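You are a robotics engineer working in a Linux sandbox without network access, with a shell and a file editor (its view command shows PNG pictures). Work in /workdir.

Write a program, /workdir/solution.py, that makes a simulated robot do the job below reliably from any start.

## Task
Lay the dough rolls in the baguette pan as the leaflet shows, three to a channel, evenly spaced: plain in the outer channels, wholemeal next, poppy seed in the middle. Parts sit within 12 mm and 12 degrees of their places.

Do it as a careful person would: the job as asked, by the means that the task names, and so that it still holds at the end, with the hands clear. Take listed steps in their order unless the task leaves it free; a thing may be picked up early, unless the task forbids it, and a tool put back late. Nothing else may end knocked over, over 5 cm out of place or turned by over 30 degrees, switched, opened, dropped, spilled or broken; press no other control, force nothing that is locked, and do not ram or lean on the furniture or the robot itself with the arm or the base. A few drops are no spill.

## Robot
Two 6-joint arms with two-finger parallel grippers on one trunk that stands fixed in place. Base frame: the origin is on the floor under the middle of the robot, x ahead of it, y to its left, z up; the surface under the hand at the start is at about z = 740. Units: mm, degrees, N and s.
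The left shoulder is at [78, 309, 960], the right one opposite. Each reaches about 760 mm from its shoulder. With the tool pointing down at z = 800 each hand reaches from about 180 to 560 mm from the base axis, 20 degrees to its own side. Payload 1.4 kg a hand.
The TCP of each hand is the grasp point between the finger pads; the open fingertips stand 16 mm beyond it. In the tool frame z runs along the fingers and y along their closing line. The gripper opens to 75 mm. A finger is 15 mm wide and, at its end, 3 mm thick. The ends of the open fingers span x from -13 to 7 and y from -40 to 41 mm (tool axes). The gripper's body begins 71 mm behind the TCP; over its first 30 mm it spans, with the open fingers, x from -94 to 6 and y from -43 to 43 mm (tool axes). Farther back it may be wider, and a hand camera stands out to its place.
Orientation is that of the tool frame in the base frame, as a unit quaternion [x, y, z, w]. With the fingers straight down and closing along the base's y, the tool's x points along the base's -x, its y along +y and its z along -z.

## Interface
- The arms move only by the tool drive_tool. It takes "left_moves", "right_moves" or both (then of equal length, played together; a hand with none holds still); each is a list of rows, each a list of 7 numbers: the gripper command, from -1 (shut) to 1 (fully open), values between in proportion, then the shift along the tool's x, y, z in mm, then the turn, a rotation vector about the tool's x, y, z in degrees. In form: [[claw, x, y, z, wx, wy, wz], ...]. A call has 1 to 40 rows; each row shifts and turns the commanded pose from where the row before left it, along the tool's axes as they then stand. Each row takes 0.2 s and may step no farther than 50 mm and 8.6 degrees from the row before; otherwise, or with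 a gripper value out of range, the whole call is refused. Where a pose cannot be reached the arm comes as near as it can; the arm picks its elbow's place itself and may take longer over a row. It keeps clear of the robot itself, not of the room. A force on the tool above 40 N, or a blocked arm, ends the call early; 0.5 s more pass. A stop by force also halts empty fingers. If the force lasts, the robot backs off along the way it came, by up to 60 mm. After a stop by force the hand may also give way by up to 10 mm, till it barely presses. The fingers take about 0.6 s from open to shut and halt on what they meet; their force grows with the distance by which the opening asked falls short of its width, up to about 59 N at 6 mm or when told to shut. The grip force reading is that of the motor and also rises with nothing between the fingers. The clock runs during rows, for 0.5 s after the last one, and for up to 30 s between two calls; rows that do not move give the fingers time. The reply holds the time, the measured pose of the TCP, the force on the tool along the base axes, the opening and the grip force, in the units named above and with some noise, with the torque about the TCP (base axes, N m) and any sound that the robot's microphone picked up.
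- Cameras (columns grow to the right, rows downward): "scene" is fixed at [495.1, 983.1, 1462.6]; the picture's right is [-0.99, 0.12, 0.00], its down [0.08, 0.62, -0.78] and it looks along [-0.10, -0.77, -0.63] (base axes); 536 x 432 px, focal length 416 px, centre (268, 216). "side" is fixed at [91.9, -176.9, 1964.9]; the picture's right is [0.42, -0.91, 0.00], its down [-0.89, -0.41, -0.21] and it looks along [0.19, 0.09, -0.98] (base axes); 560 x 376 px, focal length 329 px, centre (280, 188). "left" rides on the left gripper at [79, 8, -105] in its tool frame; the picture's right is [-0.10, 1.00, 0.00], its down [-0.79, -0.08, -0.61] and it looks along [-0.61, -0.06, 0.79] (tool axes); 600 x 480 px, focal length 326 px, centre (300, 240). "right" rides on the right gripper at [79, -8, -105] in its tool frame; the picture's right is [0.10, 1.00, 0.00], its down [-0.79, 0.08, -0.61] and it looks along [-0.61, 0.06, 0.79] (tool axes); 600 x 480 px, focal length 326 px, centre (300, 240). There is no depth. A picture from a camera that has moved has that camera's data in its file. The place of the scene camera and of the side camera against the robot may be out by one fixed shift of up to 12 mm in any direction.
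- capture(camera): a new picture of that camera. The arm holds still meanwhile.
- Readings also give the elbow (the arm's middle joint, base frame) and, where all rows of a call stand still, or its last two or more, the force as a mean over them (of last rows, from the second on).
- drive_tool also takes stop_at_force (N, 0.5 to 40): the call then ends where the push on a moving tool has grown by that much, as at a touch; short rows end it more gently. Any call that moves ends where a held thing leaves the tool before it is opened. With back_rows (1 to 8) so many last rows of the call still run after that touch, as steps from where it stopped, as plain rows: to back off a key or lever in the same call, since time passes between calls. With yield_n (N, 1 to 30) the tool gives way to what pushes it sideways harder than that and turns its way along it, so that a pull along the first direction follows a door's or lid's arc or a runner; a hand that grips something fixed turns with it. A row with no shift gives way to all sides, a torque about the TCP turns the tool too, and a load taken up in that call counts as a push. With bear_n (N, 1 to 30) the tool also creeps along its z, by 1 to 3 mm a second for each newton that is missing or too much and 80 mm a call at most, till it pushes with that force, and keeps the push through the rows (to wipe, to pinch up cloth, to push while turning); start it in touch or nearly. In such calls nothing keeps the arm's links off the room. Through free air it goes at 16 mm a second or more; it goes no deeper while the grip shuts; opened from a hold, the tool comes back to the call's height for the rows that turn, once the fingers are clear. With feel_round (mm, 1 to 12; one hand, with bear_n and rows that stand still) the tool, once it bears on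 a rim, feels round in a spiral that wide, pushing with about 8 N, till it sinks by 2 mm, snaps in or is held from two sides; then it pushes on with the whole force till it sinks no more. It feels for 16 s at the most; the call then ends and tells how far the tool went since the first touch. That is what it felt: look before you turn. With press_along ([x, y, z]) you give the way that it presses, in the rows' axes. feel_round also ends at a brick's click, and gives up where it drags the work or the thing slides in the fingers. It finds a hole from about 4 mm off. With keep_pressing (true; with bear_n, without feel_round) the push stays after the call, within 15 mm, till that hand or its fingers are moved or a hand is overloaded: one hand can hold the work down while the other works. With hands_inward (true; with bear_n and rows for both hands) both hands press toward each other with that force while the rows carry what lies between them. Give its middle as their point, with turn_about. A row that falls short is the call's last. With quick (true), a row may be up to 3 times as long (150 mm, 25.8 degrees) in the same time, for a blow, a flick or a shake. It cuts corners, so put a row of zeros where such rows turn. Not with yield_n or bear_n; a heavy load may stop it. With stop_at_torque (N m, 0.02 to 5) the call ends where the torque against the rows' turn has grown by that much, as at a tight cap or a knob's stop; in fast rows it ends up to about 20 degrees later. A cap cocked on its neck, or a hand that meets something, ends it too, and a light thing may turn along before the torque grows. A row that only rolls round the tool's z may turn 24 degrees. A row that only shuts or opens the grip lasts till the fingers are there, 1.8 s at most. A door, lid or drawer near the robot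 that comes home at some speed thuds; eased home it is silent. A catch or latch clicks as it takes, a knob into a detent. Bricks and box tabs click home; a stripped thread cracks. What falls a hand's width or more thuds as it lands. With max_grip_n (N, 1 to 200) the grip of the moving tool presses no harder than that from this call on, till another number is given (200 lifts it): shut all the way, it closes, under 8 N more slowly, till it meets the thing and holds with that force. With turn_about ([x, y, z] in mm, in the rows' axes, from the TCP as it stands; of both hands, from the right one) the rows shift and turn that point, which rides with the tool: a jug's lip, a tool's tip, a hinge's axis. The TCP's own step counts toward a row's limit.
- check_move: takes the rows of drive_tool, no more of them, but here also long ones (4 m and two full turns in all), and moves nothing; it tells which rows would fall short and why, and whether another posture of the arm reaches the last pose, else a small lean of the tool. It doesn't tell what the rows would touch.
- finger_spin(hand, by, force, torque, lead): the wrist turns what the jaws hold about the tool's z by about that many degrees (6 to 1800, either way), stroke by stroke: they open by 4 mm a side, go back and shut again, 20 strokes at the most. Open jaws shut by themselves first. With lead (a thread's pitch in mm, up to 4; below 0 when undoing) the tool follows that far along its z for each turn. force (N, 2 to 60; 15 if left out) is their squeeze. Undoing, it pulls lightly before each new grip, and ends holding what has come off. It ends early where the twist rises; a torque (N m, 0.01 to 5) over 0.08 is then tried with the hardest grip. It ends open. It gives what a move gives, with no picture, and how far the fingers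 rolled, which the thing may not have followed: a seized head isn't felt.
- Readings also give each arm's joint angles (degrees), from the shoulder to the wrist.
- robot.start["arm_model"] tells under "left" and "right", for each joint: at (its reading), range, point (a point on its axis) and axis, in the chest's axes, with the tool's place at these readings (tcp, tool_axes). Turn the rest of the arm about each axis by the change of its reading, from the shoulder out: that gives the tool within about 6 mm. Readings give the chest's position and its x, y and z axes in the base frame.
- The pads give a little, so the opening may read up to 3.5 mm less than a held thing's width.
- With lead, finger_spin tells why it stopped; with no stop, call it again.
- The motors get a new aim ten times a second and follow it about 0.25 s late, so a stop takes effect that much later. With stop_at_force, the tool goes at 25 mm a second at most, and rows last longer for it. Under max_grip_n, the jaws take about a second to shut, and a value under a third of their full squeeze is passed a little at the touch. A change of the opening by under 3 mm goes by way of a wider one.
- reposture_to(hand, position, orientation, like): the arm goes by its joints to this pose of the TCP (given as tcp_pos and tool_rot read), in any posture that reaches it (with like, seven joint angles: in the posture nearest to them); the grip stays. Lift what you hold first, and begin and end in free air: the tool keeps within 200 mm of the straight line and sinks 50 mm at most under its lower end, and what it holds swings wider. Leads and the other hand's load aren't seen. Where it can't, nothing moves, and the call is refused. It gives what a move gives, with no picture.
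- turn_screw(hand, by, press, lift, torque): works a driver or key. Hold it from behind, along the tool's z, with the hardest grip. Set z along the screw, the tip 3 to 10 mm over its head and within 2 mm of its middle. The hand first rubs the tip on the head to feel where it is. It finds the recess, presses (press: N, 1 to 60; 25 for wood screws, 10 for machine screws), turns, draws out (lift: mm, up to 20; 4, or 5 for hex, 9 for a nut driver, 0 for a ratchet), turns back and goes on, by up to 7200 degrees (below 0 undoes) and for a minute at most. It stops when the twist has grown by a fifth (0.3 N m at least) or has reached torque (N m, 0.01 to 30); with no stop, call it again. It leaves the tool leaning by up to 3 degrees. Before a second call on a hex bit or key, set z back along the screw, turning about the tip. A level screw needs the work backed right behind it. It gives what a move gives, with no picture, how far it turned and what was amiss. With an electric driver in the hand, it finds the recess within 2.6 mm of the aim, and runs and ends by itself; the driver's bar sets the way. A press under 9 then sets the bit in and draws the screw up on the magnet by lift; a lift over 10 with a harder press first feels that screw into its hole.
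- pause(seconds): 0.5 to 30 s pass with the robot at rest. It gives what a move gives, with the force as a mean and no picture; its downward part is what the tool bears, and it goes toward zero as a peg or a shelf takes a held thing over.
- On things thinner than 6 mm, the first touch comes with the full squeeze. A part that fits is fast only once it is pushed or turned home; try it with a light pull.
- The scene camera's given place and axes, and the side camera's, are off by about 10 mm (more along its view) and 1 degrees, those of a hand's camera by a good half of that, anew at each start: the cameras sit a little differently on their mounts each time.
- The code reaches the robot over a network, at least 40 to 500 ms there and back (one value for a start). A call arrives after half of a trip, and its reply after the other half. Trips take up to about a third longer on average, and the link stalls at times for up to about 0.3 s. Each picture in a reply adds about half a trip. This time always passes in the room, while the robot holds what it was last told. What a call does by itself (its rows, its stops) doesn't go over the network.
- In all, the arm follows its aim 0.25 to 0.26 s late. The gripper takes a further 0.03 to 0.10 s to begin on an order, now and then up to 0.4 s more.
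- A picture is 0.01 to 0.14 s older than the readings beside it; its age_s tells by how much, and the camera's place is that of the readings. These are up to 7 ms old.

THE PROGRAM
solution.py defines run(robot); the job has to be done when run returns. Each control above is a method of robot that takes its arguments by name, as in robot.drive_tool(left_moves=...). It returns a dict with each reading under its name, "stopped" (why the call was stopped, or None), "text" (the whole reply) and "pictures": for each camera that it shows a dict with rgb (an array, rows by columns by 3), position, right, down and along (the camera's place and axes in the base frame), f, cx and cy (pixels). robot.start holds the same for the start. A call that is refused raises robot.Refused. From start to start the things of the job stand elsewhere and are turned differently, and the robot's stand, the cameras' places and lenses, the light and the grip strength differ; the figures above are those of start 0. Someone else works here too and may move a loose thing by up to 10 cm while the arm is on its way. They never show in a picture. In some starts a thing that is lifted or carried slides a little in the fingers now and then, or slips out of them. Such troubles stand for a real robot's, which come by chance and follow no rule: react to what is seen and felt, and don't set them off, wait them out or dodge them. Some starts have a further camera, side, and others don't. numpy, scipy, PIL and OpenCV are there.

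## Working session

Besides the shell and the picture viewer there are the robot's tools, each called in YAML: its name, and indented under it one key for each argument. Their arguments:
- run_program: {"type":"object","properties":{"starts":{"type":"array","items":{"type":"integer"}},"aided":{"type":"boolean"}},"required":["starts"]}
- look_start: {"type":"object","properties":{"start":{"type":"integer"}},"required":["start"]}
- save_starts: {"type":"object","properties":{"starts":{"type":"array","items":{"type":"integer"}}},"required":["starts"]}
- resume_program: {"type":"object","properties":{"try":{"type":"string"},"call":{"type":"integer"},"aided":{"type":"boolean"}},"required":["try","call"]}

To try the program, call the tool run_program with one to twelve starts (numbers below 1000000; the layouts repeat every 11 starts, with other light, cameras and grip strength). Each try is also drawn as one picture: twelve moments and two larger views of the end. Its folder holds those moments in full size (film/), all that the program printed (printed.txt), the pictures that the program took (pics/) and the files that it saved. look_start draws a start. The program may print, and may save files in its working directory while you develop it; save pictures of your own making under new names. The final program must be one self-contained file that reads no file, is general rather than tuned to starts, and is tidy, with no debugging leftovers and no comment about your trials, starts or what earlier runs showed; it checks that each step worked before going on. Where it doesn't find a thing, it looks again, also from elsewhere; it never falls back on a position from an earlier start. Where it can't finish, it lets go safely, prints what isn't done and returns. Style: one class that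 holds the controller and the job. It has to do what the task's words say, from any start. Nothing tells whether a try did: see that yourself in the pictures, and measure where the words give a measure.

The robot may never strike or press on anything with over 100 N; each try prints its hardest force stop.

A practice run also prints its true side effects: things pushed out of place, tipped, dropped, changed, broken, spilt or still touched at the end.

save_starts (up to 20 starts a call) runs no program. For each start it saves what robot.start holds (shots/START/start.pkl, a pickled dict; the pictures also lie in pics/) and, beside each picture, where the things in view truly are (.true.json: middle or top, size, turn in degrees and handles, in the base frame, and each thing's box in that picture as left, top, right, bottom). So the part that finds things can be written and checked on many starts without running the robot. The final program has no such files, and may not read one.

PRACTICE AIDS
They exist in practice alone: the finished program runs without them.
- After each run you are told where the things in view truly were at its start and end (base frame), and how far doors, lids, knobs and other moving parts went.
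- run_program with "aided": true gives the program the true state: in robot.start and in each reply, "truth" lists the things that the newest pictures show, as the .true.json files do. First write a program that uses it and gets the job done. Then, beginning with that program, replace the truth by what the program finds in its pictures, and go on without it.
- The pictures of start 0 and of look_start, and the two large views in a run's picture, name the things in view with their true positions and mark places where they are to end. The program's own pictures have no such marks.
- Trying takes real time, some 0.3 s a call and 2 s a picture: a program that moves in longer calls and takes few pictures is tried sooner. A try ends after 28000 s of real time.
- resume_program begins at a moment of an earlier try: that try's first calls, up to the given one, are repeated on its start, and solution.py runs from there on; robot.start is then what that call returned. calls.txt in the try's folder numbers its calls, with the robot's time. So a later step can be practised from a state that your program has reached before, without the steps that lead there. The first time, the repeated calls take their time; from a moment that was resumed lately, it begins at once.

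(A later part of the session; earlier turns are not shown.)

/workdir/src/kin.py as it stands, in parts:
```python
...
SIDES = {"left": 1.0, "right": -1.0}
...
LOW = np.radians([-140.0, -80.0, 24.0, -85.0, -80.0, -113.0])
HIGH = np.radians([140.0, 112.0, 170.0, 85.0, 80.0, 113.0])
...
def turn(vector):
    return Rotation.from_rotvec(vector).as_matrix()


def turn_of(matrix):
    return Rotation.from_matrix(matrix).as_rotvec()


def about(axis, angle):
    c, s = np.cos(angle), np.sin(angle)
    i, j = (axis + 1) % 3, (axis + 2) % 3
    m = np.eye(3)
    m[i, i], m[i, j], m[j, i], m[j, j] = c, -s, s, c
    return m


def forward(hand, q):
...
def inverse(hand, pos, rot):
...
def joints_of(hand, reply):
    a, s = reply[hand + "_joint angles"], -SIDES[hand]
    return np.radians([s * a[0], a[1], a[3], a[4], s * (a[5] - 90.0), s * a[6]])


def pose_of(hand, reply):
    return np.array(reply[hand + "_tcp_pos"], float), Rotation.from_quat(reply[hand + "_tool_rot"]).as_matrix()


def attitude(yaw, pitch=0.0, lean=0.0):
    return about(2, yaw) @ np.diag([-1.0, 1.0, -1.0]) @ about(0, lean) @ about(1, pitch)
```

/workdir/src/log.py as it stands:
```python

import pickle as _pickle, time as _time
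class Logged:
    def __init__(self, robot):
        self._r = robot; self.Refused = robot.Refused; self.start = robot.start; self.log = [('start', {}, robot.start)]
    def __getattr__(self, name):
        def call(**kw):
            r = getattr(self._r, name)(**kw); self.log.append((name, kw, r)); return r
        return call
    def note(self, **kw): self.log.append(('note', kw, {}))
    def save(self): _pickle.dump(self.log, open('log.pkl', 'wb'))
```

```bash
cd /workdir; ls runs/005_start7 | head; head -25 runs/005_start7/printed.txt; python3 -c "
import pickle
L=pickle.load(open('runs/005_start7/log.pkl','rb'))
n=0
for name,kw,r in L:
    if name=='drive_tool':
        t=[l for l in r['text'].split('\n') if not l.startswith(('left_','right_','chest','time')) and 'allow' not in l]
        if t: print(r['time'],t)
print([ (k,v if k!='truth' else v[:2]) for k,v in [x for x in L if x[0]=='capture'][0][2].items() if k!='pictures'])
"
```

```text
calls.txt
film
film.png
log.pkl
pics
printed.txt
solution.py
left 1.3 [47. 16. 93. 71. -0. 47.] [ 0.1  1.  -0.8 -1.   0.3  1.5] None
left 3.6 [33. 36. 52. 82. -1. 33.] [ 0.2  1.2 -0.3  0.6 -0.4 -0.9] None
left 5.5 [27. 48. 45. 68. -1. 28.] [-0.1  2.7 -3.5 -0.6 -0.9 -1.1] None
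left 9.1 [ 38.  43.  53.  75.   1. -52.] [ 0.1 -2.4  1.2  0.6  0.8 -2.5] None
left 11.1 [ 37.  56.  52.  72.  -0. -53.] [-0.   1.7 -0.8 -0.2  0.2 -0.8] None
left 13.1 [ 46.  37.  86.  57.  -0. -44.] [ 0.4 -1.5  1.7 -2.6  0.3  1.5] None
left 14.7 [ 46.  40.  90.  50.  -0. -44.] [ 0.2  1.2  1.2 -2.2  0.3  0.7] None
left 16.6 [ 57.  24. 106.  50.  -0. -33.] [ 0.1 -0.8  1.1 -0.3  0.4  1.5] None
left 18.6 [ 57.  18.  90.  72.  -0. -33.] [ 0.2 -1.  -0.8  2.2  0.4  0.8] None
left 23.6 [39. 15. 94. 71. -0. 99.] [-0.1 -1.6  1.2 -0.3  0.3  2.8] None
no 450 950 -90
no 450 850 -90
left 26.4 [ 23.  57.  52.  61.  -1. 113.] [-0.3  0.9 -1.5 -0.5 -0.7  0.9] None
left 30.0 [25. 48. 46. 56. -1. 25.] [ 0.4 -2.  -1.  -0.8 -0.8 -1.7] None
left 31.8 [23. 58. 34. 53. -1. 24.] [-0.4  0.2  0.6 -0.7 -0.8 -1. ] None
left 33.6 [21. 60. 42. 33. -1. 22.] [-0.1  0.3  0.6 -3.3 -0.9 -0.9] None
left 37.0 [-7. 26. 80. 75. -0. -7.] [-0.1 -1.8  1.5  1.1  0.2 -1.4] None
left 39.1 [-28.  11.  88.  81.  -0. -28.] [ 0.1 -1.1  1.   1.  -0.1 -1.8] None
left 42.7 [-40.  19.  77.  79.  -0.  50.] [-0.3  1.1 -1.3 -0.6 -0.6  2.3] None
left 45.0 [-22.  34.  67.  79.  -0.  68.] [ 0.3  0.5 -0.4  0.1  0.1  1.8] None
left 47.0 [-22.  39.  87.  54.  -0.  68.] [ 0.2  0.4  1.8 -3.1  0.1  1. ] None
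left 49.2 [-33.  13. 126.  41.  -0.  57.] [-0.8 -1.9  1.1 -1.9  0.  -1.8] None
left 55.0 [ -1.  17. 103.  60.  -0. -91.] [ 0.3  0.8 -0.9  0.9  0.3 -2.3] None
left 60.0 [-45.  54.  45.  82.  -0.  45.] [ -9.7   9.1 -14.    5.4  -0.1  31.1] None
left 61.6 [-55.  39.  87.  54.  -0.  35.] [-19.5  -5.6  28.4 -22.2  -0.1  20.9] None
60.0 ['left hand out of reach, approached as far as the arm can: row 18 (row 18: the arm would meet the other arm; short by 11.0 mm and 7.0 degrees)']
61.6 ['left hand out of reach, approached as far as the arm can: row 1 (row 1: the arm would meet the other arm; short by 38.0 mm and 0.0 degrees)']
64.6 ['left hand out of reach, approached as far as the arm can: row 8 (row 8: joint 4 at its end (1 is at the shoulder); short by 11.0 mm and 3.0 degrees)']
67.0 ['left hand out of reach, approached as far as the arm can: row 5 (row 5: joint 4 at its end (1 is at the shoulder); short by 34.0 mm and 8.0 degrees)']
[('stopped', None), ('text', 'taken'), ('taken', ''), ('truth', [{'name': 'five channel baguette pan', 'centre': [380.0, 95.0, 757.0], 'size': [602.0, 410.0, 34.0], 'yaw': -90.0, 'tilt': 0, 'foot_top_z': [740.0, 774.0]}, {'name': 'plain dough roll', 'centre': [235.0, 545.0, 767.0], 'size': [160.0, 34.0, 30.0], 'yaw': -86.0, 'tilt': 1, 'foot_top_z': [752.0, 782.0]}])]
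```

```bash
cd /workdir; cat > mos.py <<'EOF'
import cv2,numpy as np,sys
def mosaic(ims,cols=4,scale=0.75,out='v/a.png',labels=None):
    ims=[cv2.resize(i,None,fx=scale,fy=scale,interpolation=cv2.INTER_AREA if scale<1 else cv2.INTER_CUBIC) for i in ims]
    H=max(i.shape[0] for i in ims);W=max(i.shape[1] for i in ims)
    rows=(len(ims)+cols-1)//cols
    c=np.zeros((rows*H,cols*W,3),np.uint8)
    for k,i in enumerate(ims):
        y,x=k//cols*H,k%cols*W; c[y:y+i.shape[0],x:x+i.shape[1]]=i
        cv2.putText(c,str(labels[k] if labels else k),(x+3,y+14),0,.5,(0,255,255),1)
    cv2.imwrite(out,c)
EOF
python3 -c "
import pickle
from mos import *
L=pickle.load(open('runs/005_start7/log.pkl','rb'))
P=[list(r['pictures'].values())[0]['rgb'][...,::-1] for n,k,r in L if n=='capture']
print(len(P))
I=[24,26,28,30,35,36,37,39,40,42,43,44,45,46,47,13]
mosaic([P[i] for i in I],labels=I)
"
```

```text
52
```

View /workdir/v/a.png

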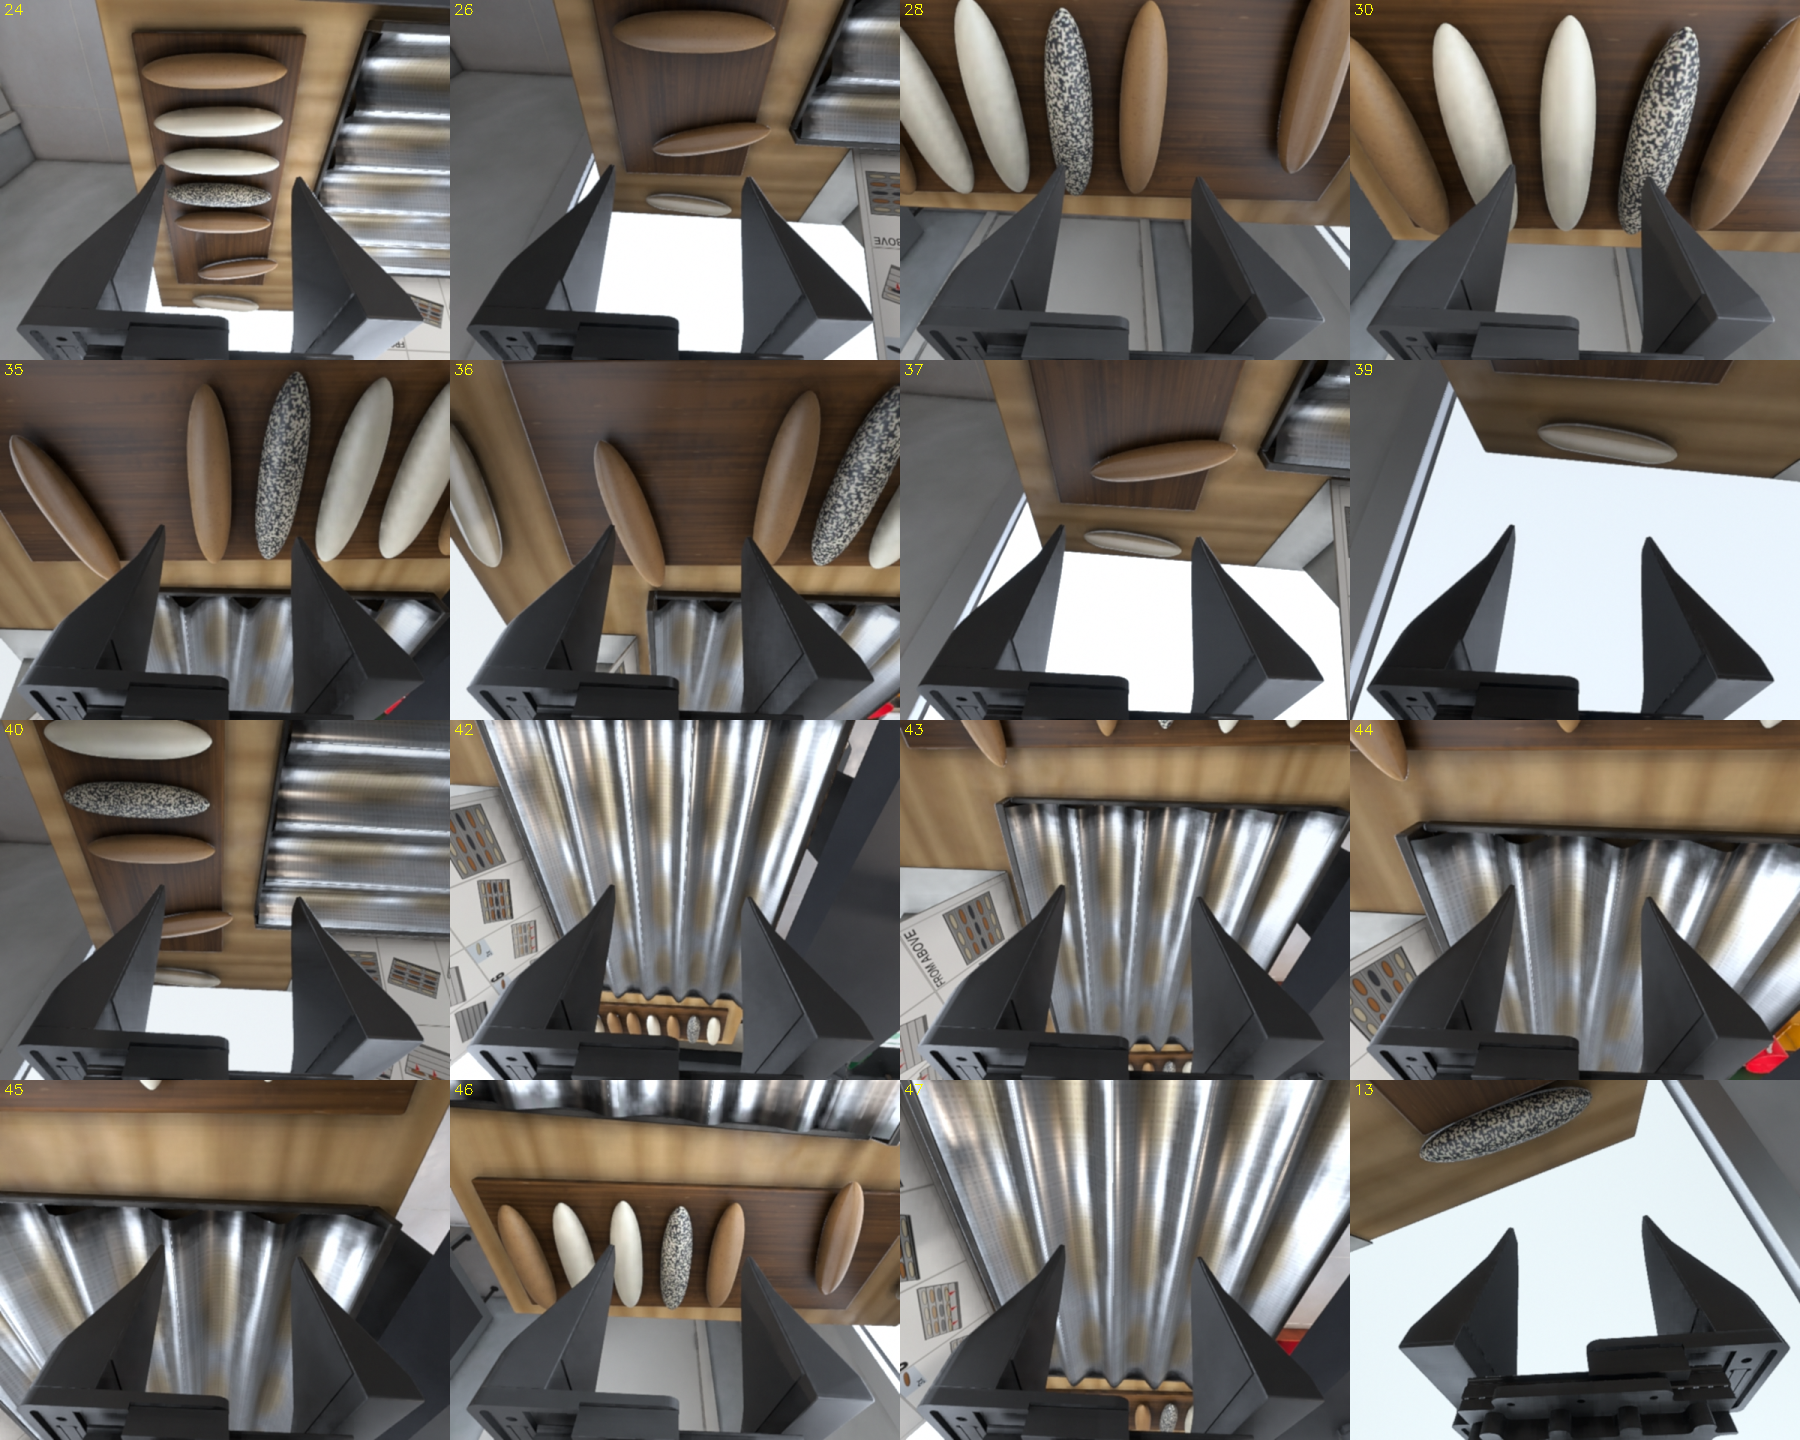

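```bash
cd /workdir; python3 -c "
import pickle
from mos import *
L=pickle.load(open('runs/005_start7/log.pkl','rb'))
P=[list(r['pictures'].values())[0]['rgb'][...,::-1] for n,k,r in L if n=='capture']
g=lambda i:np.clip((i/255.)**.8*300,0,255).astype(np.uint8)
mosaic([g(P[39][30:190,220:420]),g(P[38][40:200,220:420]),g(cv2.rotate(P[36][90:290,0:160],0)),g(P[37][60:220,230:430]),g(P[13][0:160,110:310]),g(P[24][40:200,185:385])],cols=3,scale=3)
"
```

```text
(no output)
```

View /workdir/v/a.png

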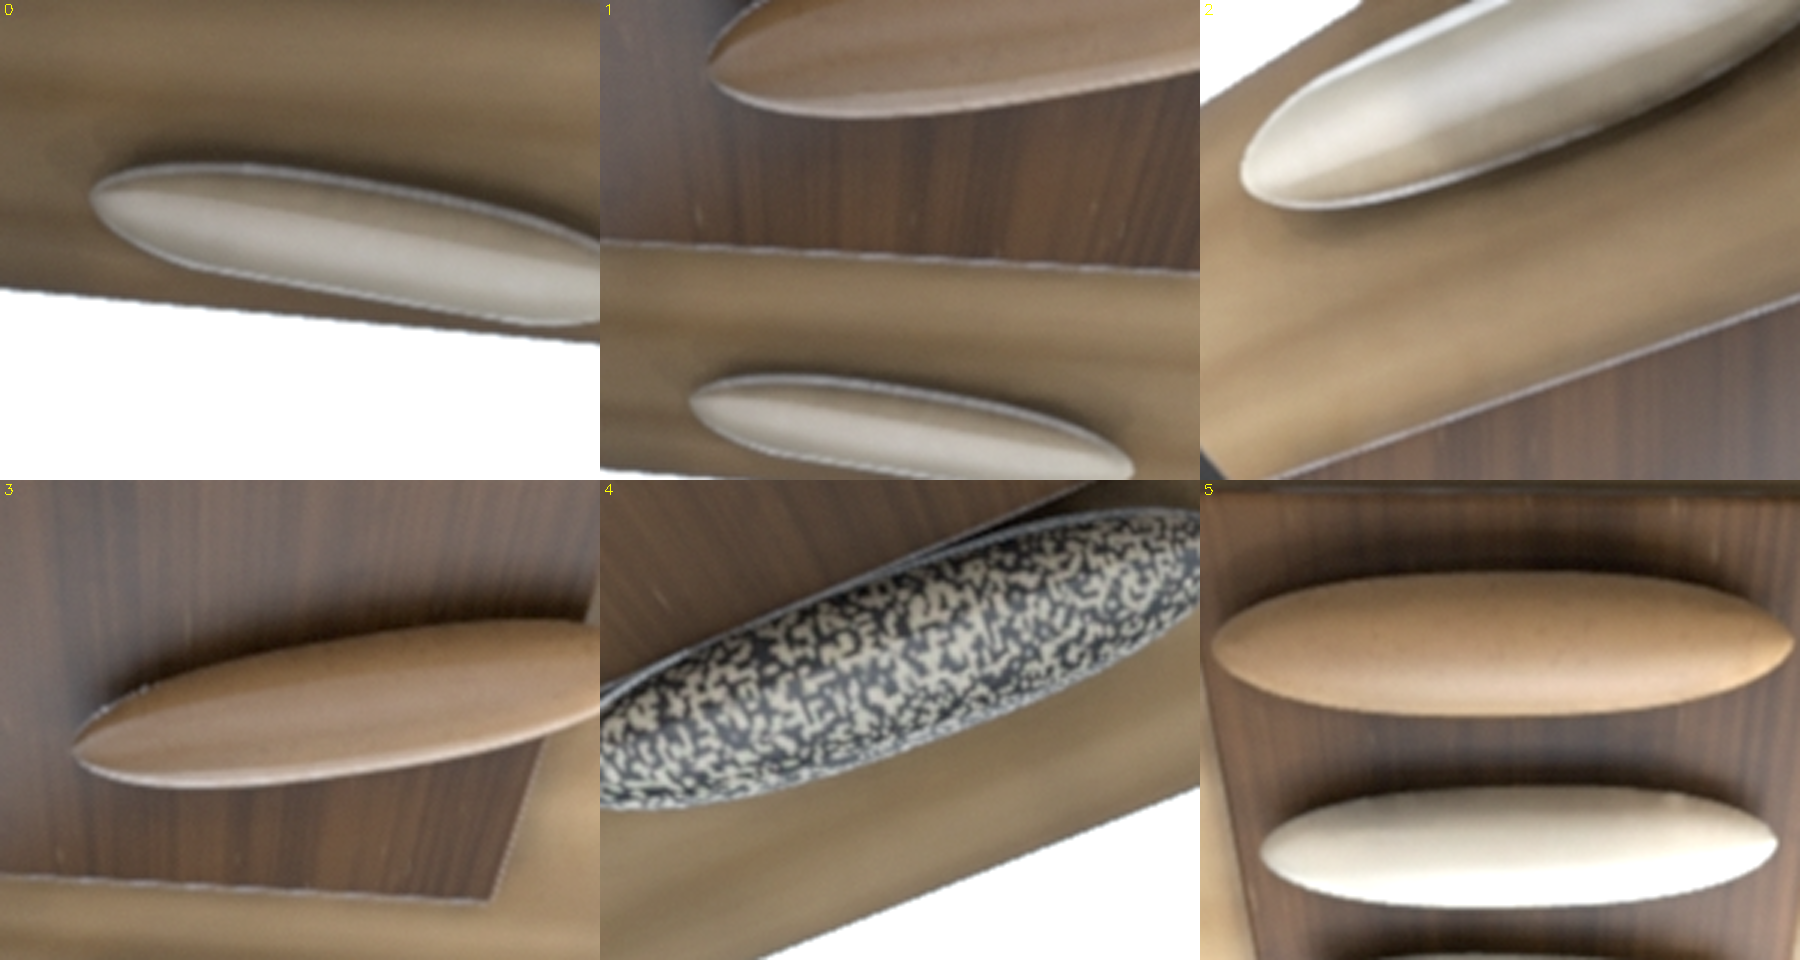

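```bash
cd /workdir; cat > cal.py <<'EOF'
import sys; sys.path.insert(0,'src')
from kin import *
import cv2,pickle
from scipy.ndimage import map_coordinates as mc
from scipy.optimize import least_squares
np.set_printoptions(precision=1,suppress=True,linewidth=170)
def cam(p):
    R=np.array([p['right'],p['down'],p['along']]).T; u,_,v=np.linalg.svd(R)
    return dict(pos=np.array(p['position'],float),rot=u@v,f=p['f'],c=np.array([p['cx'],p['cy']])-.5,k=0.)
def proj(c,P):
    X=(P-c['pos'])@c['rot']; u=X[...,:2]/np.maximum(X[...,2:],1)
    return u*(1+c['k']*np.minimum((u**2).sum(-1,keepdims=True),2))*c['f']+c['c']
def outline(eye,cen,R,half,n=48):
    e=(eye-cen)@R/half; d=np.linalg.norm(e); e=e/d
    a=np.cross(e,[1,0,0]); a/=np.linalg.norm(a); b=np.cross(e,a)
    t=np.arange(n)*2*np.pi/n
    U=e/d+np.sqrt(1-1/d**2)*(np.cos(t)[:,None]*a+np.sin(t)[:,None]*b)
    return cen+(U*half)@R.T
def normals(p):
    t=np.roll(p,-1,0)-np.roll(p,1,0); n=t[:,::-1]*[1,-1]; n/=np.linalg.norm(n,axis=1,keepdims=True)+1e-9
    return n*np.sign((n*(p-p.mean(0))).sum())
def feats(rgb):
    f=cv2.GaussianBlur(rgb.astype(np.float32),(0,0),.7); l=np.log(f+12)
    return {'plain':l[...,2],'whole':l[...,0],'poppy':2*(l[...,2]-l[...,0])+.3*l[...,2]}
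def moved(c,x):
    return dict(c,pos=c['pos']+x[:3],rot=turn(x[3:6]/57.3)@c['rot'])
def fingers(rgbs):
    g=np.array([cv2.GaussianBlur(r.max(2).astype(np.float32),(0,0),1) for r in rgbs])
    m=(np.percentile(g,85,axis=0)<120).astype(np.uint8); m[:200]=0
    return cv2.dilate(m,np.ones((9,9)))
HALF=np.array([80,17,17.])
def rolls_of(truth):
    return [(t['name'][:5],np.array(t['centre'],float)+[0,0,-2],about(2,np.radians(t['yaw']))) for t in truth if 'roll' in t['name'] and t['tilt']<3]
def edges(c,F,mask,rolls,rad,half=HALF):
    out=[]
    for i,(k,cen,R) in enumerate(rolls):
        if ((cen-c['pos'])@c['rot'])[2]<90 or np.linalg.norm(cen-c['pos'])>600: continue
        p=proj(c,outline(c['pos'],cen,R,half)); n=normals(p)
        s=np.arange(-rad,rad+.01,.25); P=p[:,None]+s[None,:,None]*n[:,None]
        ok=(mc(mask,[P[...,1],P[...,0]],order=0,cval=1).max(1)==0)
        v=mc(F[k],[P[...,1],P[...,0]],order=1); g=-(v[:,6:]-v[:,:-6]); j=g.argmax(1); ok&=(g.max(1)>.08)&(j>0)&(j<g.shape[1]-1)
        if ok.sum()>8: out.append((i,ok,(p+s[j+3][:,None]*n)[ok],n[ok]))
    return out
def resid(c,E,rolls,half=HALF):
    return np.concatenate([((proj(c,outline(c['pos'],rolls[i][1],rolls[i][2],half))[ok]-q)*n).sum(1) for i,ok,q,n in E])
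def solve(c0,rgb,mask,rolls):
    F=feats(rgb); best=None
    G={k:[cv2.Sobel(cv2.GaussianBlur(f,(0,0),2),-1,*d) for d in((1,0),(0,1))] for k,f in F.items()}
    pts=[]
    for k,cen,R in rolls:
        if ((cen-c0['pos'])@c0['rot'])[2]<90 or np.linalg.norm(cen-c0['pos'])>600: continue
        p=proj(c0,outline(c0['pos'],cen,R,HALF)); pts.append((k,p,normals(p)))
    if not pts: return None
    D=np.stack(np.meshgrid(np.arange(-48,49,3),np.arange(-48,49,3)),-1).reshape(-1,1,2); S=0
    for k,p,n in pts:
        P=p+D; co=[P[...,1],P[...,0]]
        S=S+(np.clip(-(mc(G[k][0],co,order=0)*n[:,0]+mc(G[k][1],co,order=0)*n[:,1]),-.3,.6)*(mc(mask,co,order=0,cval=1)==0)).sum(1)
    d=D[S.argmax(),0]; x=np.r_[0,0,0,c0['rot']@[d[1],-d[0],0]/c0['f']*57.3*.8]
    for rad in(16,12,9,6,4,3,3):
        E=edges(moved(c0,x),F,mask,rolls,rad)
        if len(E)<3: return None
        x=least_squares(lambda x:np.r_[resid(moved(c0,x),E,rolls),x[:3]/30,x[3:]/8],x,loss='cauchy',f_scale=rad/4).x
    return x,E,np.median(np.abs(resid(moved(c0,x),E,rolls)))
def load(path):
    L=pickle.load(open(path,'rb')); out=[]; last=L[0][2]; cmd={}
    for n,k,r in L:
        if n=='note': cmd[k.get('hand')]=k.get('cmd')
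        if 'left_tcp_pos' in r: last=r
        if n=='capture' and k['camera'] in SIDES:
            h=k['camera']; out.append(dict(hand=h,pic=r['pictures'][h],q=joints_of(h,last),pose=pose_of(h,last),cmd=cmd.get(h)))
    return L[0][2],out
if __name__=='__main__':
    st,S=load(sys.argv[1]+'/log.pkl'); rolls=rolls_of(st['truth']); res=[]
    for h in SIDES:
        mask=fingers([s['pic']['rgb'] for s in S if s['hand']==h])
        for i,s in enumerate(S):
            if s['hand']!=h: continue
            c0=cam(s['pic']); r=solve(c0,s['pic']['rgb'],mask,rolls)
            if r is None: continue
            x,E,m=r; p,R=s['pose']
            print(h,i,np.degrees(s['q']).round(),'tool frame',x[:3]@R,x[3:]@R,len(E),round(m,2),'mount',(c0['pos']-p)@R)
            res.append((s,c0,x,E,m))
    pickle.dump((rolls,res),open(sys.argv[1]+'/cal.pkl','wb'))
EOF
time python3 cal.py runs/005_start7
```

```text
left 0 [47. 15. 94. 72. -0. 46.] tool frame [-6.7  5.4  6.6] [ 2.4 -0.9  5.4] 7 0.88 mount [  78.9    9.5 -103.7]
left 1 [33. 35. 52. 82. -0. 34.] tool frame [  9.8 -15.9  19.5] [-0.4 -3.   4.2] 4 0.79 mount [  80.     5.9 -105. ]
left 2 [28. 45. 48. 68. -0. 29.] tool frame [11.6 -9.6  5. ] [-0.6 -2.5  4.2] 3 0.47 mount [  77.5    6.8 -102.8]
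left 3 [ 38.  45.  51.  74.  -0. -50.] tool frame [ 2.3 -1.7 -0.4] [-2.1  1.4  5. ] 6 0.6 mount [  80.5    4.3 -105.5]
left 4 [ 37.  54.  52.  72.  -0. -52.] tool frame [-3.9  5.8 -6.9] [-1.   2.6  5.2] 6 0.56 mount [  79.8    7.1 -104.4]
left 5 [ 45.  38.  84.  60.  -0. -46.] tool frame [-0.2  1.1 -5.5] [-1.1  2.   5.3] 7 0.67 mount [  78.     7.4 -101.9]
left 6 [ 46.  39.  89.  52.  -0. -45.] tool frame [ 1.4  1.6 -6.1] [-0.9  1.7  5.2] 7 0.54 mount [  78.9    5.8 -101.2]
left 7 [ 57.  25. 105.  50.  -0. -34.] tool frame [-13.1   6.3  -3.6] [1.1 4.7 5.7] 5 0.41 mount [  80.7   10.4 -103.6]
left 8 [ 57.  19.  91.  69.  -0. -33.] tool frame [-6.8 10.9  1.9] [1.8 3.1 5.4] 7 0.69 mount [  83.8    9.8 -108.1]
left 9 [40. 17. 93. 71. -0. 97.] tool frame [-15.2  -3.4   4.8] [-0.3 -0.8  4.3] 7 0.75 mount [  78.5   10.7 -104.5]
left 10 [ 23.  56.  54.  62.  -0. 112.] tool frame [-24.2  18.1   3. ] [3.5 1.  6.7] 5 0.65 mount [  79.    10.8 -106.1]
left 14 [-7. 28. 78. 74. -0. -6.] tool frame [ 6.6  9.7 29. ] [-3.  -1.6  7.2] 3 0.43 mount [  80.7    6.2 -105.4]
left 20 [ -1.  16. 104.  59.  -0. -89.] tool frame [12.7  8.1 33.5] [-2.3 -5.6  6. ] 4 0.48 mount [  80.6    4.6 -104.7]
left 23 [ -6.   3.  88.  87.  -0. -16.] tool frame [ 7.6 25.4 14.2] [ 1.1 -1.8  6.3] 6 0.72 mount [  79.6    5.8 -104.8]
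right 24 [-12.  -6. 116.  71.   0. -10.] tool frame [ 7.2  0.2 14.3] [0.3 0.1 3. ] 6 0.74 mount [  78.3  -11.6 -103.3]
right 25 [-8. 20. 75. 78.  0. -8.] tool frame [ 6.1 -0.9  4.9] [0.5 1.2 3.3] 4 0.29 mount [  82.1   -7.4 -106.9]
right 27 [-13.  31.  73.  76.   0.  74.] tool frame [-0.   2.4  7.6] [0.4 1.  3.1] 6 0.39 mount [  78.6   -4.9 -104.9]
right 28 [-13.  33.  90.  58.   0.  75.] tool frame [3.9 3.1 6.7] [0.6 0.6 3.1] 5 0.43 mount [  77.3   -4.7 -103.1]
right 29 [-18.  16. 118.  49.   0.  72.] tool frame [6.  2.  7.4] [0.4 0.4 3.1] 5 0.49 mount [  77.4   -6.3 -103.2]
right 30 [-18.  19. 123.  40.   0.  72.] tool frame [4.4 7.1 5.2] [1.3 1.1 2.5] 5 0.49 mount [  77.3   -4.9 -102.6]
right 31 [-26.  -4. 139.  44.   0.  65.] tool frame [ 6.9 -0.5 12.6] [-0.9  0.1  2.9] 5 0.59 mount [  78.3   -9.9 -104.3]
right 32 [-26. -12. 124.  67.   0.  64.] tool frame [ 1.4 -9.3 15.2] [-2.1  1.   2.8] 5 0.69 mount [  80.5  -12.6 -106.6]
right 33 [ -3.  -3. 114.  69.   0. -60.] tool frame [15.5  3.6 12.7] [ 0.6 -0.3  3.2] 6 0.65 mount [  79.8  -11.5 -104.4]
right 34 [ -2.  25.  80.  73.   0. -89.] tool frame [3.5 5.6 3. ] [0.3 2.2 3.1] 6 0.45 mount [  79.7  -10.9 -106.2]
right 35 [ -2.  30.  94.  57.   0. -90.] tool frame [6.6 5.3 4. ] [-0.   1.4  3.3] 6 0.46 mount [  80.   -11.5 -104.9]
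right 36 [ -1.  55.  53.  70.   0. -90.] tool frame [6.7 4.  4.4] [-0.2  1.7  3.3] 4 0.48 mount [  79.8   -4.1 -104.3]
right 40 [ 7. 27. 78. 74. -0.  6.] tool frame [6.1 1.7 5.9] [1.2 0.6 3.2] 4 0.43 mount [  81.    -8.1 -105.4]
right 41 [28. 12. 88. 80. -0. 26.] tool frame [24.9 -9.1 28.6] [ 0.9 -3.8  2.3] 4 0.61 mount [  80.5   -6.1 -104.1]
right 46 [  1.  16. 105.  58.   0.  89.] tool frame [4.8 1.7 7.7] [ 0.1 -0.2  3. ] 6 0.41 mount [  78.5   -5.4 -104.4]
right 49 [ 0.  4. 96. 79.  0. -1.] tool frame [ 8.9  3.9 17. ] [ 1.4 -0.5  2.7] 5 0.93 mount [  80.4   -7.4 -104.8]
real	0m8.507s
user	0m8.135s
sys	0m0.407s
```

```bash
cd /workdir; cat > cal2.py <<'EOF'
from cal import *
import kin
run=sys.argv[1]
st,S=load(run+'/log.pkl'); rolls,res=pickle.load(open(run+'/cal.pkl','rb'))
def ikq(h,p,R):
    lo,hi=kin.LOW.copy(),kin.HIGH.copy(); kin.LOW[:]=-9;kin.HIGH[:]=9; q=inverse(h,p,R); kin.LOW[:]=lo;kin.HIGH[:]=hi; return q
for h in SIDES:
    c=cam(st['pictures'][h]); p,R=pose_of(h,st); mp,mR=(c['pos']-p)@R,R.T@c['rot']
    D=[]
    mask=fingers([s['pic']['rgb'] for s in S if s['hand']==h])
    for s,c0,x,E,m in res:
        if s['hand']!=h: continue
        R=c0['rot']@mR.T; q=ikq(h,c0['pos']-R@mp,R); D.append([s,c0,q,E,feats(s['pic']['rgb'])])
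    def cm(x,d):
        q=d[2]; a=np.cumsum(q[1:4]); 
        dq=x[:6]/57.3
        dq=dq+np.array([0,x[17]*np.sin(a[0]),x[18]*np.sin(a[1]),x[19]*np.sin(a[2]),0,0])/57.3
        p,R=forward(h,q+dq)
        return dict(d[1],pos=p+R@(mp+x[6:9])+x[20:23],rot=R@turn(x[9:12]/57.3)@mR,f=d[1]['f']*(1+x[12]/100),k=x[13]/100)
    def f(x,sig): return np.concatenate([resid(cm(x,d),d[3],rolls,HALF+x[14:17]) for d in D]+[x/sig])
    for name,sig in [('joints+mount',[5]*6+[10]*3+[1]*3+[.001]*11),('+lens',[5]*6+[10]*3+[1]*3+[5,5]+[.001]*9),('+shape',[5]*6+[10]*3+[1]*3+[5,5]+[3]*3+[.001]*6),('+sag',[5]*6+[10]*3+[1]*3+[5,5]+[3]*3+[2]*3+[.001]*3),('+base',[5]*6+[10]*3+[1]*3+[5,5]+[3]*3+[2]*3+[5]*3)]:
        sig=np.array(sig); x=np.zeros(23)
        x=least_squares(f,x,args=(sig,),loss='soft_l1',f_scale=1,x_scale=sig).x
        if name=='+shape':
            for d in D: d[3]=edges(cm(x,d),d[4],mask,rolls,5,HALF+x[14:17]) or d[3]
            x=least_squares(f,x,args=(sig,),loss='soft_l1',f_scale=1,x_scale=sig).x
        print(h,name,round(np.median(np.abs(f(x,sig))),2),'q',x[:6],'mount',x[6:12],'lens',x[12:14],'shape',x[14:17],'sag',x[17:20],x[20:])
    for d in D:
        c=cm(x,d); y=least_squares(lambda y:np.r_[resid(moved(c,y),d[3],rolls,HALF+x[14:17]),y[:3]/5,y[3:]/1],np.zeros(6),loss='soft_l1').x
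        R=c['rot']@mR.T
        print('  ',np.degrees(d[2]).round(),y[:3],y[3:],round(np.median(np.abs(resid(moved(c,y),d[3],rolls,HALF+x[14:17]))),2),'tcp err',forward(h,d[2]+x[:6]/57.3)[0]-forward(h,d[2])[0])
EOF
time python3 cal2.py runs/005_start7
```

```text
left joints+mount 1.61 q [-1.   1.7 -2.3  2.6  0.4  4.4] mount [ 0.2 -3.7 -2.7 -0.2 -1.1  0.2] lens [ 0. -0.] shape [0. 0. 0.] sag [-0.  0. -0.] [ 0. -0.  0.]
left +lens 1.53 q [-1.   1.8 -2.7  3.   0.4  4.4] mount [ 1.9 -3.4 -2.1 -0.1 -1.2  0.2] lens [ 1.6 -1.9] shape [0. 0. 0.] sag [-0.  0. -0.] [ 0. -0.  0.]
left +shape 0.92 q [-1.   1.8 -1.9  2.2  0.4  4.3] mount [ 2.6 -2.6 -9.1 -0.1 -1.   0.2] lens [ 2.1 -0.2] shape [1.  1.8 1. ] sag [-0. -0. -0.] [ 0. -0.  0.]
left +sag 0.94 q [-0.9  2.8 -2.1  2.2  0.5  4.5] mount [  2.6  -2.9 -11.2  -0.1  -1.1   0.2] lens [ 1.4 -0.3] shape [1.  1.8 1.1] sag [-0.6 -0.2 -0.4] [ 0. -0.  0.]
left +base 0.64 q [-0.  -0.6  0.2  1.9  0.2  4.9] mount [ -1.9  -1.8 -25.6   0.1  -0.5   0.2] lens [ 0.9 -0.4] shape [0.7 1.9 0.8] sag [ 0.9  0.2 -2.2] [ 10.   -3.5 -21.4]
   [47. 15. 94. 72. -0. 47.] [-2.2  1.5 -2.8] [-0.3 -0.5 -0.1] 0.4 tcp err [-5.3 -3.2  3. ]
   [33. 35. 52. 82. -0. 34.] [2.7 0.6 1.1] [-0.2  0.4 -0. ] 0.42 tcp err [-7.  -1.9  3.2]
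   [27. 45. 48. 68. -0. 28.] [5.5 2.4 6.1] [-0.3  1.4  0.1] 0.39 tcp err [-7. -1.  3.]
   [ 37.  45.  52.  74.  -0. -52.] [-1.6  1.5  0.1] [-0.4 -0.1 -0.4] 0.48 tcp err [-10.   -5.6   3. ]
   [ 37.  54.  53.  72.  -0. -52.] [-3.2 -0.5  0.4] [ 0.3 -0.6 -0.2] 0.59 tcp err [-9.5 -5.2  4.7]
   [ 45.  38.  85.  58.  -0. -45.] [-1.   1.2 -0.6] [-0.4 -0.2  0.1] 0.6 tcp err [-8.8 -6.1  4.5]
   [ 45.  39.  89.  51.  -0. -45.] [-0.6  1.4  0.8] [-0.4 -0.3  0.1] 0.64 tcp err [-8.7 -6.   4.1]
   [ 58.  25. 106.  50.  -0. -33.] [-0.5  3.6  0.1] [-1.1 -0.2 -0. ] 0.44 tcp err [-7.4 -7.1  3.8]
   [ 57.  19.  91.  71.  -0. -33.] [-1.3  1.1 -1.7] [-0.3 -0.4  0. ] 0.42 tcp err [-7.8 -7.6  3.8]
   [40. 17. 93. 71. -0. 98.] [-3.1  4.1 -2.8] [-0.5 -0.5  0.3] 0.38 tcp err [-2.9 -4.4  2. ]
   [ 23.  56.  53.  62.  -0. 112.] [-2.4  0.4  1. ] [-0.3 -0.6  0. ] 0.56 tcp err [-2.8 -3.9  2.8]
   [-7. 28. 78. 74. -0. -7.] [-0.2 -0.2 -2.7] [ 0.4 -0.2  0. ] 0.38 tcp err [-8.5  4.1  4.1]
   [ -1.  16. 104.  59.  -0. -90.] [-3.7 -0.5 -3.2] [ 0.3 -0.  -0.7] 0.27 tcp err [-12.3  -0.4   2.6]
   [ -6.   3.  88.  87.  -0. -17.] [-0.8 -1.2 -3.4] [ 0.6  0.1 -0.4] 0.32 tcp err [-10.    3.9   2.8]
right joints+mount 1.03 q [ 0.2  0.3  0.1 -0.1  0.9  3. ] mount [ 6.9 -1.7  4.2  0.4  0.4  0.1] lens [ 0. -0.] shape [0. 0. 0.] sag [0. 0. 0.] [ 0.  0. -0.]
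right +lens 1.01 q [ 0.2  0.2  0.1 -0.   0.9  3. ] mount [ 8.7 -2.   2.9  0.4  0.3  0.1] lens [ 1.2 -0.3] shape [0. 0. 0.] sag [0. 0. 0.] [ 0.  0. -0.]
right +shape 0.8 q [ 0.2  0.5 -0.1 -0.2  1.   3. ] mount [10.2 -2.5  1.1  0.2  0.3  0.1] lens [1.7 0. ] shape [0.6 2.1 0.5] sag [ 0. -0. -0.] [ 0.  0. -0.]
right +sag 0.81 q [ 0.3  0.4 -0.  -0.1  1.   3. ] mount [10.1 -2.5  1.4  0.3  0.4  0.1] lens [1.7 0.1] shape [0.6 2.1 0.5] sag [ 0.1 -0.1 -0.3] [ 0.  0. -0.]
right +base 0.66 q [ 0.  -1.3  1.3 -0.5  1.1  2.9] mount [ 6.8 -2.7  9.2  0.2  0.6  0.1] lens [ 0.6 -0. ] shape [0.4 2.  0.5] sag [0.8 0.5 0.2] [6.3 1.7 5.3]
   [-12.  -6. 116.  71.   0. -11.] [ 0.3 -1.3  1.4] [ 0.4  0.2 -0. ] 0.45 tcp err [-4.3 -0.1 -1.1]
   [-8. 20. 75. 79.  0. -8.] [-0.7 -0.9  0.6] [ 0.1  0.  -0.2] 0.36 tcp err [-3.8 -0.4  1.8]
   [-13.  31.  73.  76.   0.  75.] [-1.2 -3.6  0.4] [ 0.7 -0.2  0.1] 0.48 tcp err [-1.4 -2.3  2. ]
   [-14.  33.  90.  56.   0.  75.] [-0.7 -1.6  0.9] [ 0.5 -0.1  0.1] 0.54 tcp err [-1.4 -2.4  2.2]
   [-18.  16. 118.  47.   0.  72.] [ 0.4 -0.8 -0. ] [0.3 0.2 0. ] 0.63 tcp err [-2.3 -1.9  0.4]
   [-18.  19. 122.  38.   0.  72.] [-0.6 -1.3  0.2] [ 0.5 -0.2  0.2] 0.74 tcp err [-2.2 -2.   0.9]
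   [-26.  -4. 139.  44.   1.  64.] [ 0.5 -1.4  0.9] [0.3 0.1 0. ] 0.53 tcp err [-2.7 -1.2 -1.4]
   [-26. -12. 124.  69.   1.  64.] [-0.8 -3.   2.3] [ 0.6 -0.   0.2] 0.4 tcp err [-2.5 -1.3 -2.4]
   [ -3.  -3. 114.  69.   0. -62.] [-0.1 -1.5  1.1] [ 0.3  0.2 -0.3] 0.49 tcp err [-5.9 -1.7  0.1]
   [ -2.  25.  80.  75.   0. -90.] [-0.6 -1.9 -0.5] [ 0.4 -0.1 -0.2] 0.42 tcp err [-5.7 -2.9  3.2]
   [ -2.  30.  94.  55.   0. -90.] [-0.5 -2.3 -1.4] [ 0.7  0.  -0.3] 0.5 tcp err [-5.5 -2.9  3.7]
   [ -1.  55.  52.  72.   0. -90.] [-2.1 -2.7 -0. ] [ 0.5 -0.3 -0.4] 0.47 tcp err [-3.7 -2.9  5.6]
   [ 7. 27. 78. 74. -0.  7.] [ 0.  -1.3 -0.1] [ 0.  -0.1 -0. ] 0.36 tcp err [-2.8 -1.3  2. ]
   [28. 12. 88. 80. -1. 27.] [-3.8  0.1 -2.7] [-0.4 -0.6  0.1] 0.42 tcp err [-1.8 -2.3  0.3]
   [  1.  16. 105.  59.   0.  90.] [-1.3  0.1  0.4] [-0.  -0.1  0.2] 0.44 tcp err [-1.4 -3.2  0.7]
   [ 0.  4. 97. 79.  0. -1.] [-1.  -0.9 -0.7] [ 0.  -0.3  0.3] 0.44 tcp err [-3.8 -0.9 -0.2]
real	0m20.180s
user	0m30.777s
sys	0m0.271s
```

```bash
cd /workdir; cat > exp2.py <<'EOF'

np.set_printoptions(precision=1,suppress=True,linewidth=170)
OFF={'right':np.radians([0.2,0.4,0,-.15,1,3]),'left':np.radians([-1,1.8,-1.9,2.2,.4,4.3])}
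PLAY=np.radians([.3,.9,.9,1.4,.3,.7])
class Arm:
    def __init__(s, robot):
        s.r=robot; s.cmd={h:joints_of(h,robot.start) for h in SIDES}; s.last=robot.start; s.claw={h:1 for h in SIDES}
    def rows(s,h,q0,q,claw):
        n=1
        while True:
            P=[forward(h,q0+(q-q0)*i/n) for i in range(n+1)]
            rows=[[claw,*(a[1].T@(b[0]-a[0])),*np.degrees(turn_of(a[1].T@b[1]))] for a,b in zip(P,P[1:])]
            R=np.array(rows)
            if np.linalg.norm(R[:,1:4],axis=1).max()<45 and np.linalg.norm(R[:,4:],axis=1).max()<8.4: return R.tolist()
            n+=1
    def sync(s,h):
        p,R=forward(h,s.cmd[h]); r=s.last=s.r.reposture_to(hand=h,position=p.tolist(),orientation=Rotation.from_matrix(R).as_quat().tolist())
        print('sync',r['time'],np.degrees(s.cmd[h]-joints_of(h,r)),s.extra())
    def extra(s): return [l for l in s.last['text'].split('\n') if not l.startswith(('left_','right_','chest','time')) and 'allow' not in l]
    def go(s,h,qs,gap=None,rest=2,**kw):
        if gap is not None: s.claw[h]=gap/37.5-1
        rows=[]; q0=now=joints_of(h,s.last)
        for q in qs:
            c=q+PLAY*np.clip((q-now)/np.radians(.3),-1,1)+(s.cmd[h]-now)*0; now=q
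            rows+=s.rows(h,s.cmd[h],c,s.claw[h]); s.cmd[h]=c
        rows+=[[s.claw[h],0,0,0,0,0,0]]*rest
        for i in range(0,len(rows),40):
            s.last=s.r.drive_tool(**{h+'_moves':rows[i:i+40]},**kw)
        s.r.note(hand=h,cmd=s.cmd[h],goal=now,prev=q0)
        m=joints_of(h,s.last)
        print(h,s.last['time'],np.round(np.degrees(now-q0)),np.degrees(s.cmd[h]-m),'err',forward(h,m)[0]-forward(h,now)[0],s.last[h+'_finger_gap'],s.last[h+'_gripper_force'],s.last[h+'_force'],s.last['stopped'] or '',s.extra() or '')
    def to(s,h,p,R,line=0,**kw):
        if line:
            p0,R0=forward(h,joints_of(h,s.last)+OFF[h]); n=int(np.linalg.norm(p-p0)/line)+1
            qs=[inverse(h,p0+(p-p0)*t,R0@turn(turn_of(R0.T@R)*t)) for t in np.arange(1,n+1)/n]
        else: qs=[inverse(h,p,R)]
        s.go(h,[q-OFF[h] for q in qs],**kw)
    def see(s,h,p):
        T=s.r.capture(camera=h)['truth']; t=min([t for t in T if 'roll' in t['name']],key=lambda t:np.linalg.norm(t['centre']-p))
        print('   see',t['name'],t['centre'],t['yaw'],t['tilt'],'tcp',forward(h,joints_of(h,s.last)+OFF[h])[0])
def run(robot):
    robot=Logged(robot); A=Arm(robot); U=np.array([0,0,1.])
    try:
        h='right'
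        A.sync('left');A.sync(h)
        A.go('left',[np.radians([60,0,90,80,0,0])])
        T=sorted([t for t in robot.start['truth'] if 'roll' in t['name'] and t['centre'][1]<0],key=lambda t:t['centre'][0])
        for t,(x,y),lean in zip(T,[(458,-95),(380,-95),(302,-95),(380,95),(302,95)],[0,15,30,-25,45]):
            c=np.array(t['centre'],float); R=attitude(np.radians(t['yaw']%180-180))
            A.to(h,c+U*130,R,gap=55); robot.capture(camera=h)
            A.to(h,c+U*70,R,line=15); robot.capture(camera=h)
            A.to(h,c+U*4,R,line=12); robot.capture(camera=h)
            A.go(h,[],gap=0,rest=6,max_grip_n=15); A.see(h,c)
            A.to(h,c+U*130,R,line=25); A.see(h,c+U*130)
            R=turn(np.radians([0,-lean,0]))@attitude(np.radians(90)); g=np.array([x,y,765.+abs(lean)*.3])
            A.to(h,g+U*130,R); A.see(h,g+U*130)
            A.to(h,g+U*4,R,line=12); A.see(h,g)
            A.go(h,[],gap=48,rest=4)
            A.to(h,g+U*130,R,line=25); A.see(h,g)
        A.go(h,[np.radians([-60,0,90,80,0,0])])
        robot.capture(camera='scene');robot.capture(camera='side')
    finally: robot.save()
EOF
cat src/kin.py src/log.py exp2.py > solution.py
```

```text
(no output)
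```

run_program:
  starts: [7]
  aided: true

```text
start 7: the program crashed; ended at 123 s after 64 calls; force stops 0; side effects: chilled poppy is still touched; picture: runs/006_start7/film.png
truly, at the start (base frame, mm): five channel baguette pan middle [380.0, 95.0, 757.0], turned -90.0 degrees; plain dough roll middle [235.0, 545.0, 767.0], turned -86.0 degrees; poppy seed dough roll middle [294.0, 546.0, 767.0], turned -89.0 degrees; wholemeal dough roll middle [352.0, 553.0, 767.0], turned -86.0 degrees; plain dough roll middle [411.0, 558.0, 767.0], turned -86.0 degrees; wholemeal dough roll middle [469.0, 552.0, 767.0], turned -88.0 degrees; wholemeal dough roll middle [528.0, 560.0, 767.0], turned -89.0 degrees; plain dough roll middle [586.0, 562.0, 767.0], turned -88.0 degrees; poppy seed dough roll middle [699.0, 538.0, 756.0], turned 86.0 degrees; wholemeal dough roll middle [229.0, -367.0, 767.0], turned -87.0 degrees; plain dough roll middle [288.0, -362.0, 767.0], turned -86.0 degrees; plain dough roll middle [346.0, -355.0, 767.0], turned -89.0 degrees; poppy seed dough roll middle [405.0, -357.0, 767.0], turned -90.0 degrees; wholemeal dough roll middle [463.0, -350.0, 767.0], turned -88.0 degrees; plain dough roll middle [747.0, -332.0, 752.0], turned -95.0 degrees; wholemeal dough roll middle [590.0, -317.0, 767.0], turned 105.0 degrees
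truly, at the end (base frame, mm): five channel baguette pan middle [380.0, 95.0, 757.0], turned -90.0 degrees; plain dough roll middle [235.0, 545.0, 767.0], turned -86.0 degrees; poppy seed dough roll middle [294.0, 546.0, 767.0], turned -89.0 degrees; wholemeal dough roll middle [352.0, 553.0, 767.0], turned -86.0 degrees; plain dough roll middle [411.0, 558.0, 767.0], turned -86.0 degrees; wholemeal dough roll middle [469.0, 552.0, 767.0], turned -88.0 degrees; wholemeal dough roll middle [528.0, 560.0, 767.0], turned -89.0 degrees; plain dough roll middle [586.0, 562.0, 767.0], turned -88.0 degrees; poppy seed dough roll middle [699.0, 538.0, 756.0], turned 86.0 degrees; wholemeal dough roll middle [459.0, -93.0, 761.0], turned 89.0 degrees; plain dough roll middle [382.0, -96.0, 761.0], turned 86.0 degrees; plain dough roll middle [306.0, -96.0, 762.0], turned 88.0 degrees; poppy seed dough roll middle [402.0, -356.0, 889.0], turned -91.0 degrees; wholemeal dough roll middle [463.0, -350.0, 767.0], turned -88.0 degrees; plain dough roll middle [747.0, -332.0, 752.0], turned -95.0 degrees; wholemeal dough roll middle [590.0, -317.0, 767.0], turned 105.0 degrees
6 -0.5 -0.1] err [ 0.9 -0.7 -0.4] 55.3 0.0 [1.0, 0.3, 2.4]  
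right 85.8 [0. 0. 0. 0. 0. 0.] [-0.2  1.2  0.4 -0.6 -0.5 -0. ] err [-0.8  0.2 -0.3] 33.1 11.6 [0.3, 0.0, 4.0]  
   see plain dough roll [348.0, -355.0, 767.0] -89.0 0 tcp [ 346.1 -355.5  770.4]
right 88.8 [ -0. -15. -13.  29.  -0.   0.] [-0.4 -1.4 -1.   0.7 -0.4 -0.2] err [-3.5  2.2 -2.6] 33.1 11.9 [-0.1, 0.6, -2.6]  
   see plain dough roll [343.0, -354.0, 890.0] -89.0 2 tcp [ 342.5 -352.8  894.4]
right 95.2 [  76.   -5.   10.  -23.   25. -107.] [ 0.2 -1.3  0.3 -0.9  1.3 -1. ] err [-3.5  0.9 -6.3] 33.1 12.1 [2.2, 2.7, -1.0]  
   see plain dough roll [302.0, -97.0, 892.0] 89.0 30 tcp [298.5 -94.1 897.8]
right 99.0 [ -0.  19.  11. -30.   1.  -0.] [-0.3  1.1  0.5 -1.4  1.  -0.6] err [-4.6  1.  -2. ] 33.1 12.2 [-0.1, 0.9, 1.4]  
   see plain dough roll [303.0, -97.0, 771.0] 90.0 30 tcp [297.4 -94.  776. ]
right 101.3 [0. 0. 0. 0. 0. 0.] [-0.2  1.1  0.5 -0.8  0.3 -0.3] err [3.1 0.3 1.5] 48.3 0.0 [-1.2, 0.0, 2.2]  
right 103.8 [ -0. -19. -12.  32.   0.  -0.] [-0.1 -0.9 -1.3  1.1  0.5  0. ] err [-2.6 -1.8 -2.7] 48.3 0.0 [-0.4, -0.5, -2.4]  
   see plain dough roll [306.0, -96.0, 762.0] 88.0 18 tcp [299.5 -96.8 901.3]
right 110.2 [-74.  16. -25.  26. -25. 110.] [-0.5  1.3 -1.4  1.1 -0.9  0.8] err [-3.9  0.7 -0.2] 55.0 0.1 [-5.0, 2.3, -1.2]  
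right 112.8 [ -0.   5.   7. -13.  -1.   0.] [-0.4  1.   0.8 -0.8 -0.7  0.1] err [ 1.8 -0.  -0.5] 55.0 0.0 [-0.2, -0.7, 2.8]  
right 115.7 [ -0.   8.   5. -12.  -0.   0.] [-0.2  1.1  0.4 -0.5 -0.6  0.2] err [ 0.6 -1.  -0.7] 55.0 0.1 [0.3, 0.0, 1.6]  
right 119.7 [0. 0. 0. 0. 0. 0.] [-0.2  1.   0.3 -0.4 -0.6  0.2] err [-0.6  0.2 -0.9] 33.3 12.6 [1.0, -0.1, 3.7]  
   see poppy seed dough roll [407.0, -357.0, 767.0] -90.0 1 tcp [ 405.  -357.8  769.5]
right 122.7 [ -0. -13. -13.  26.  -0.   0.] [-0.2 -1.6 -0.7  0.5 -0.6  0.1] err [-3.6  0.9 -3.4] 33.0 9.3 [0.4, 0.5, -3.9]  
   see poppy seed dough roll [402.0, -356.0, 889.0] -91.0 2 tcp [ 401.3 -356.1  893.6]
Traceback (most recent call last):
  File "solution.py", line 132, in run
    A.to(h,g+U*130,R); A.see(h,g+U*130)
    ~~~~^^^^^^^^^^^^^
  File "solution.py", line 113, in to
    s.go(h,[q-OFF[h] for q in qs],**kw)
            ~^~~~~~~
TypeError: unsupported operand type(s) for -: 'NoneType' and 'float'
```

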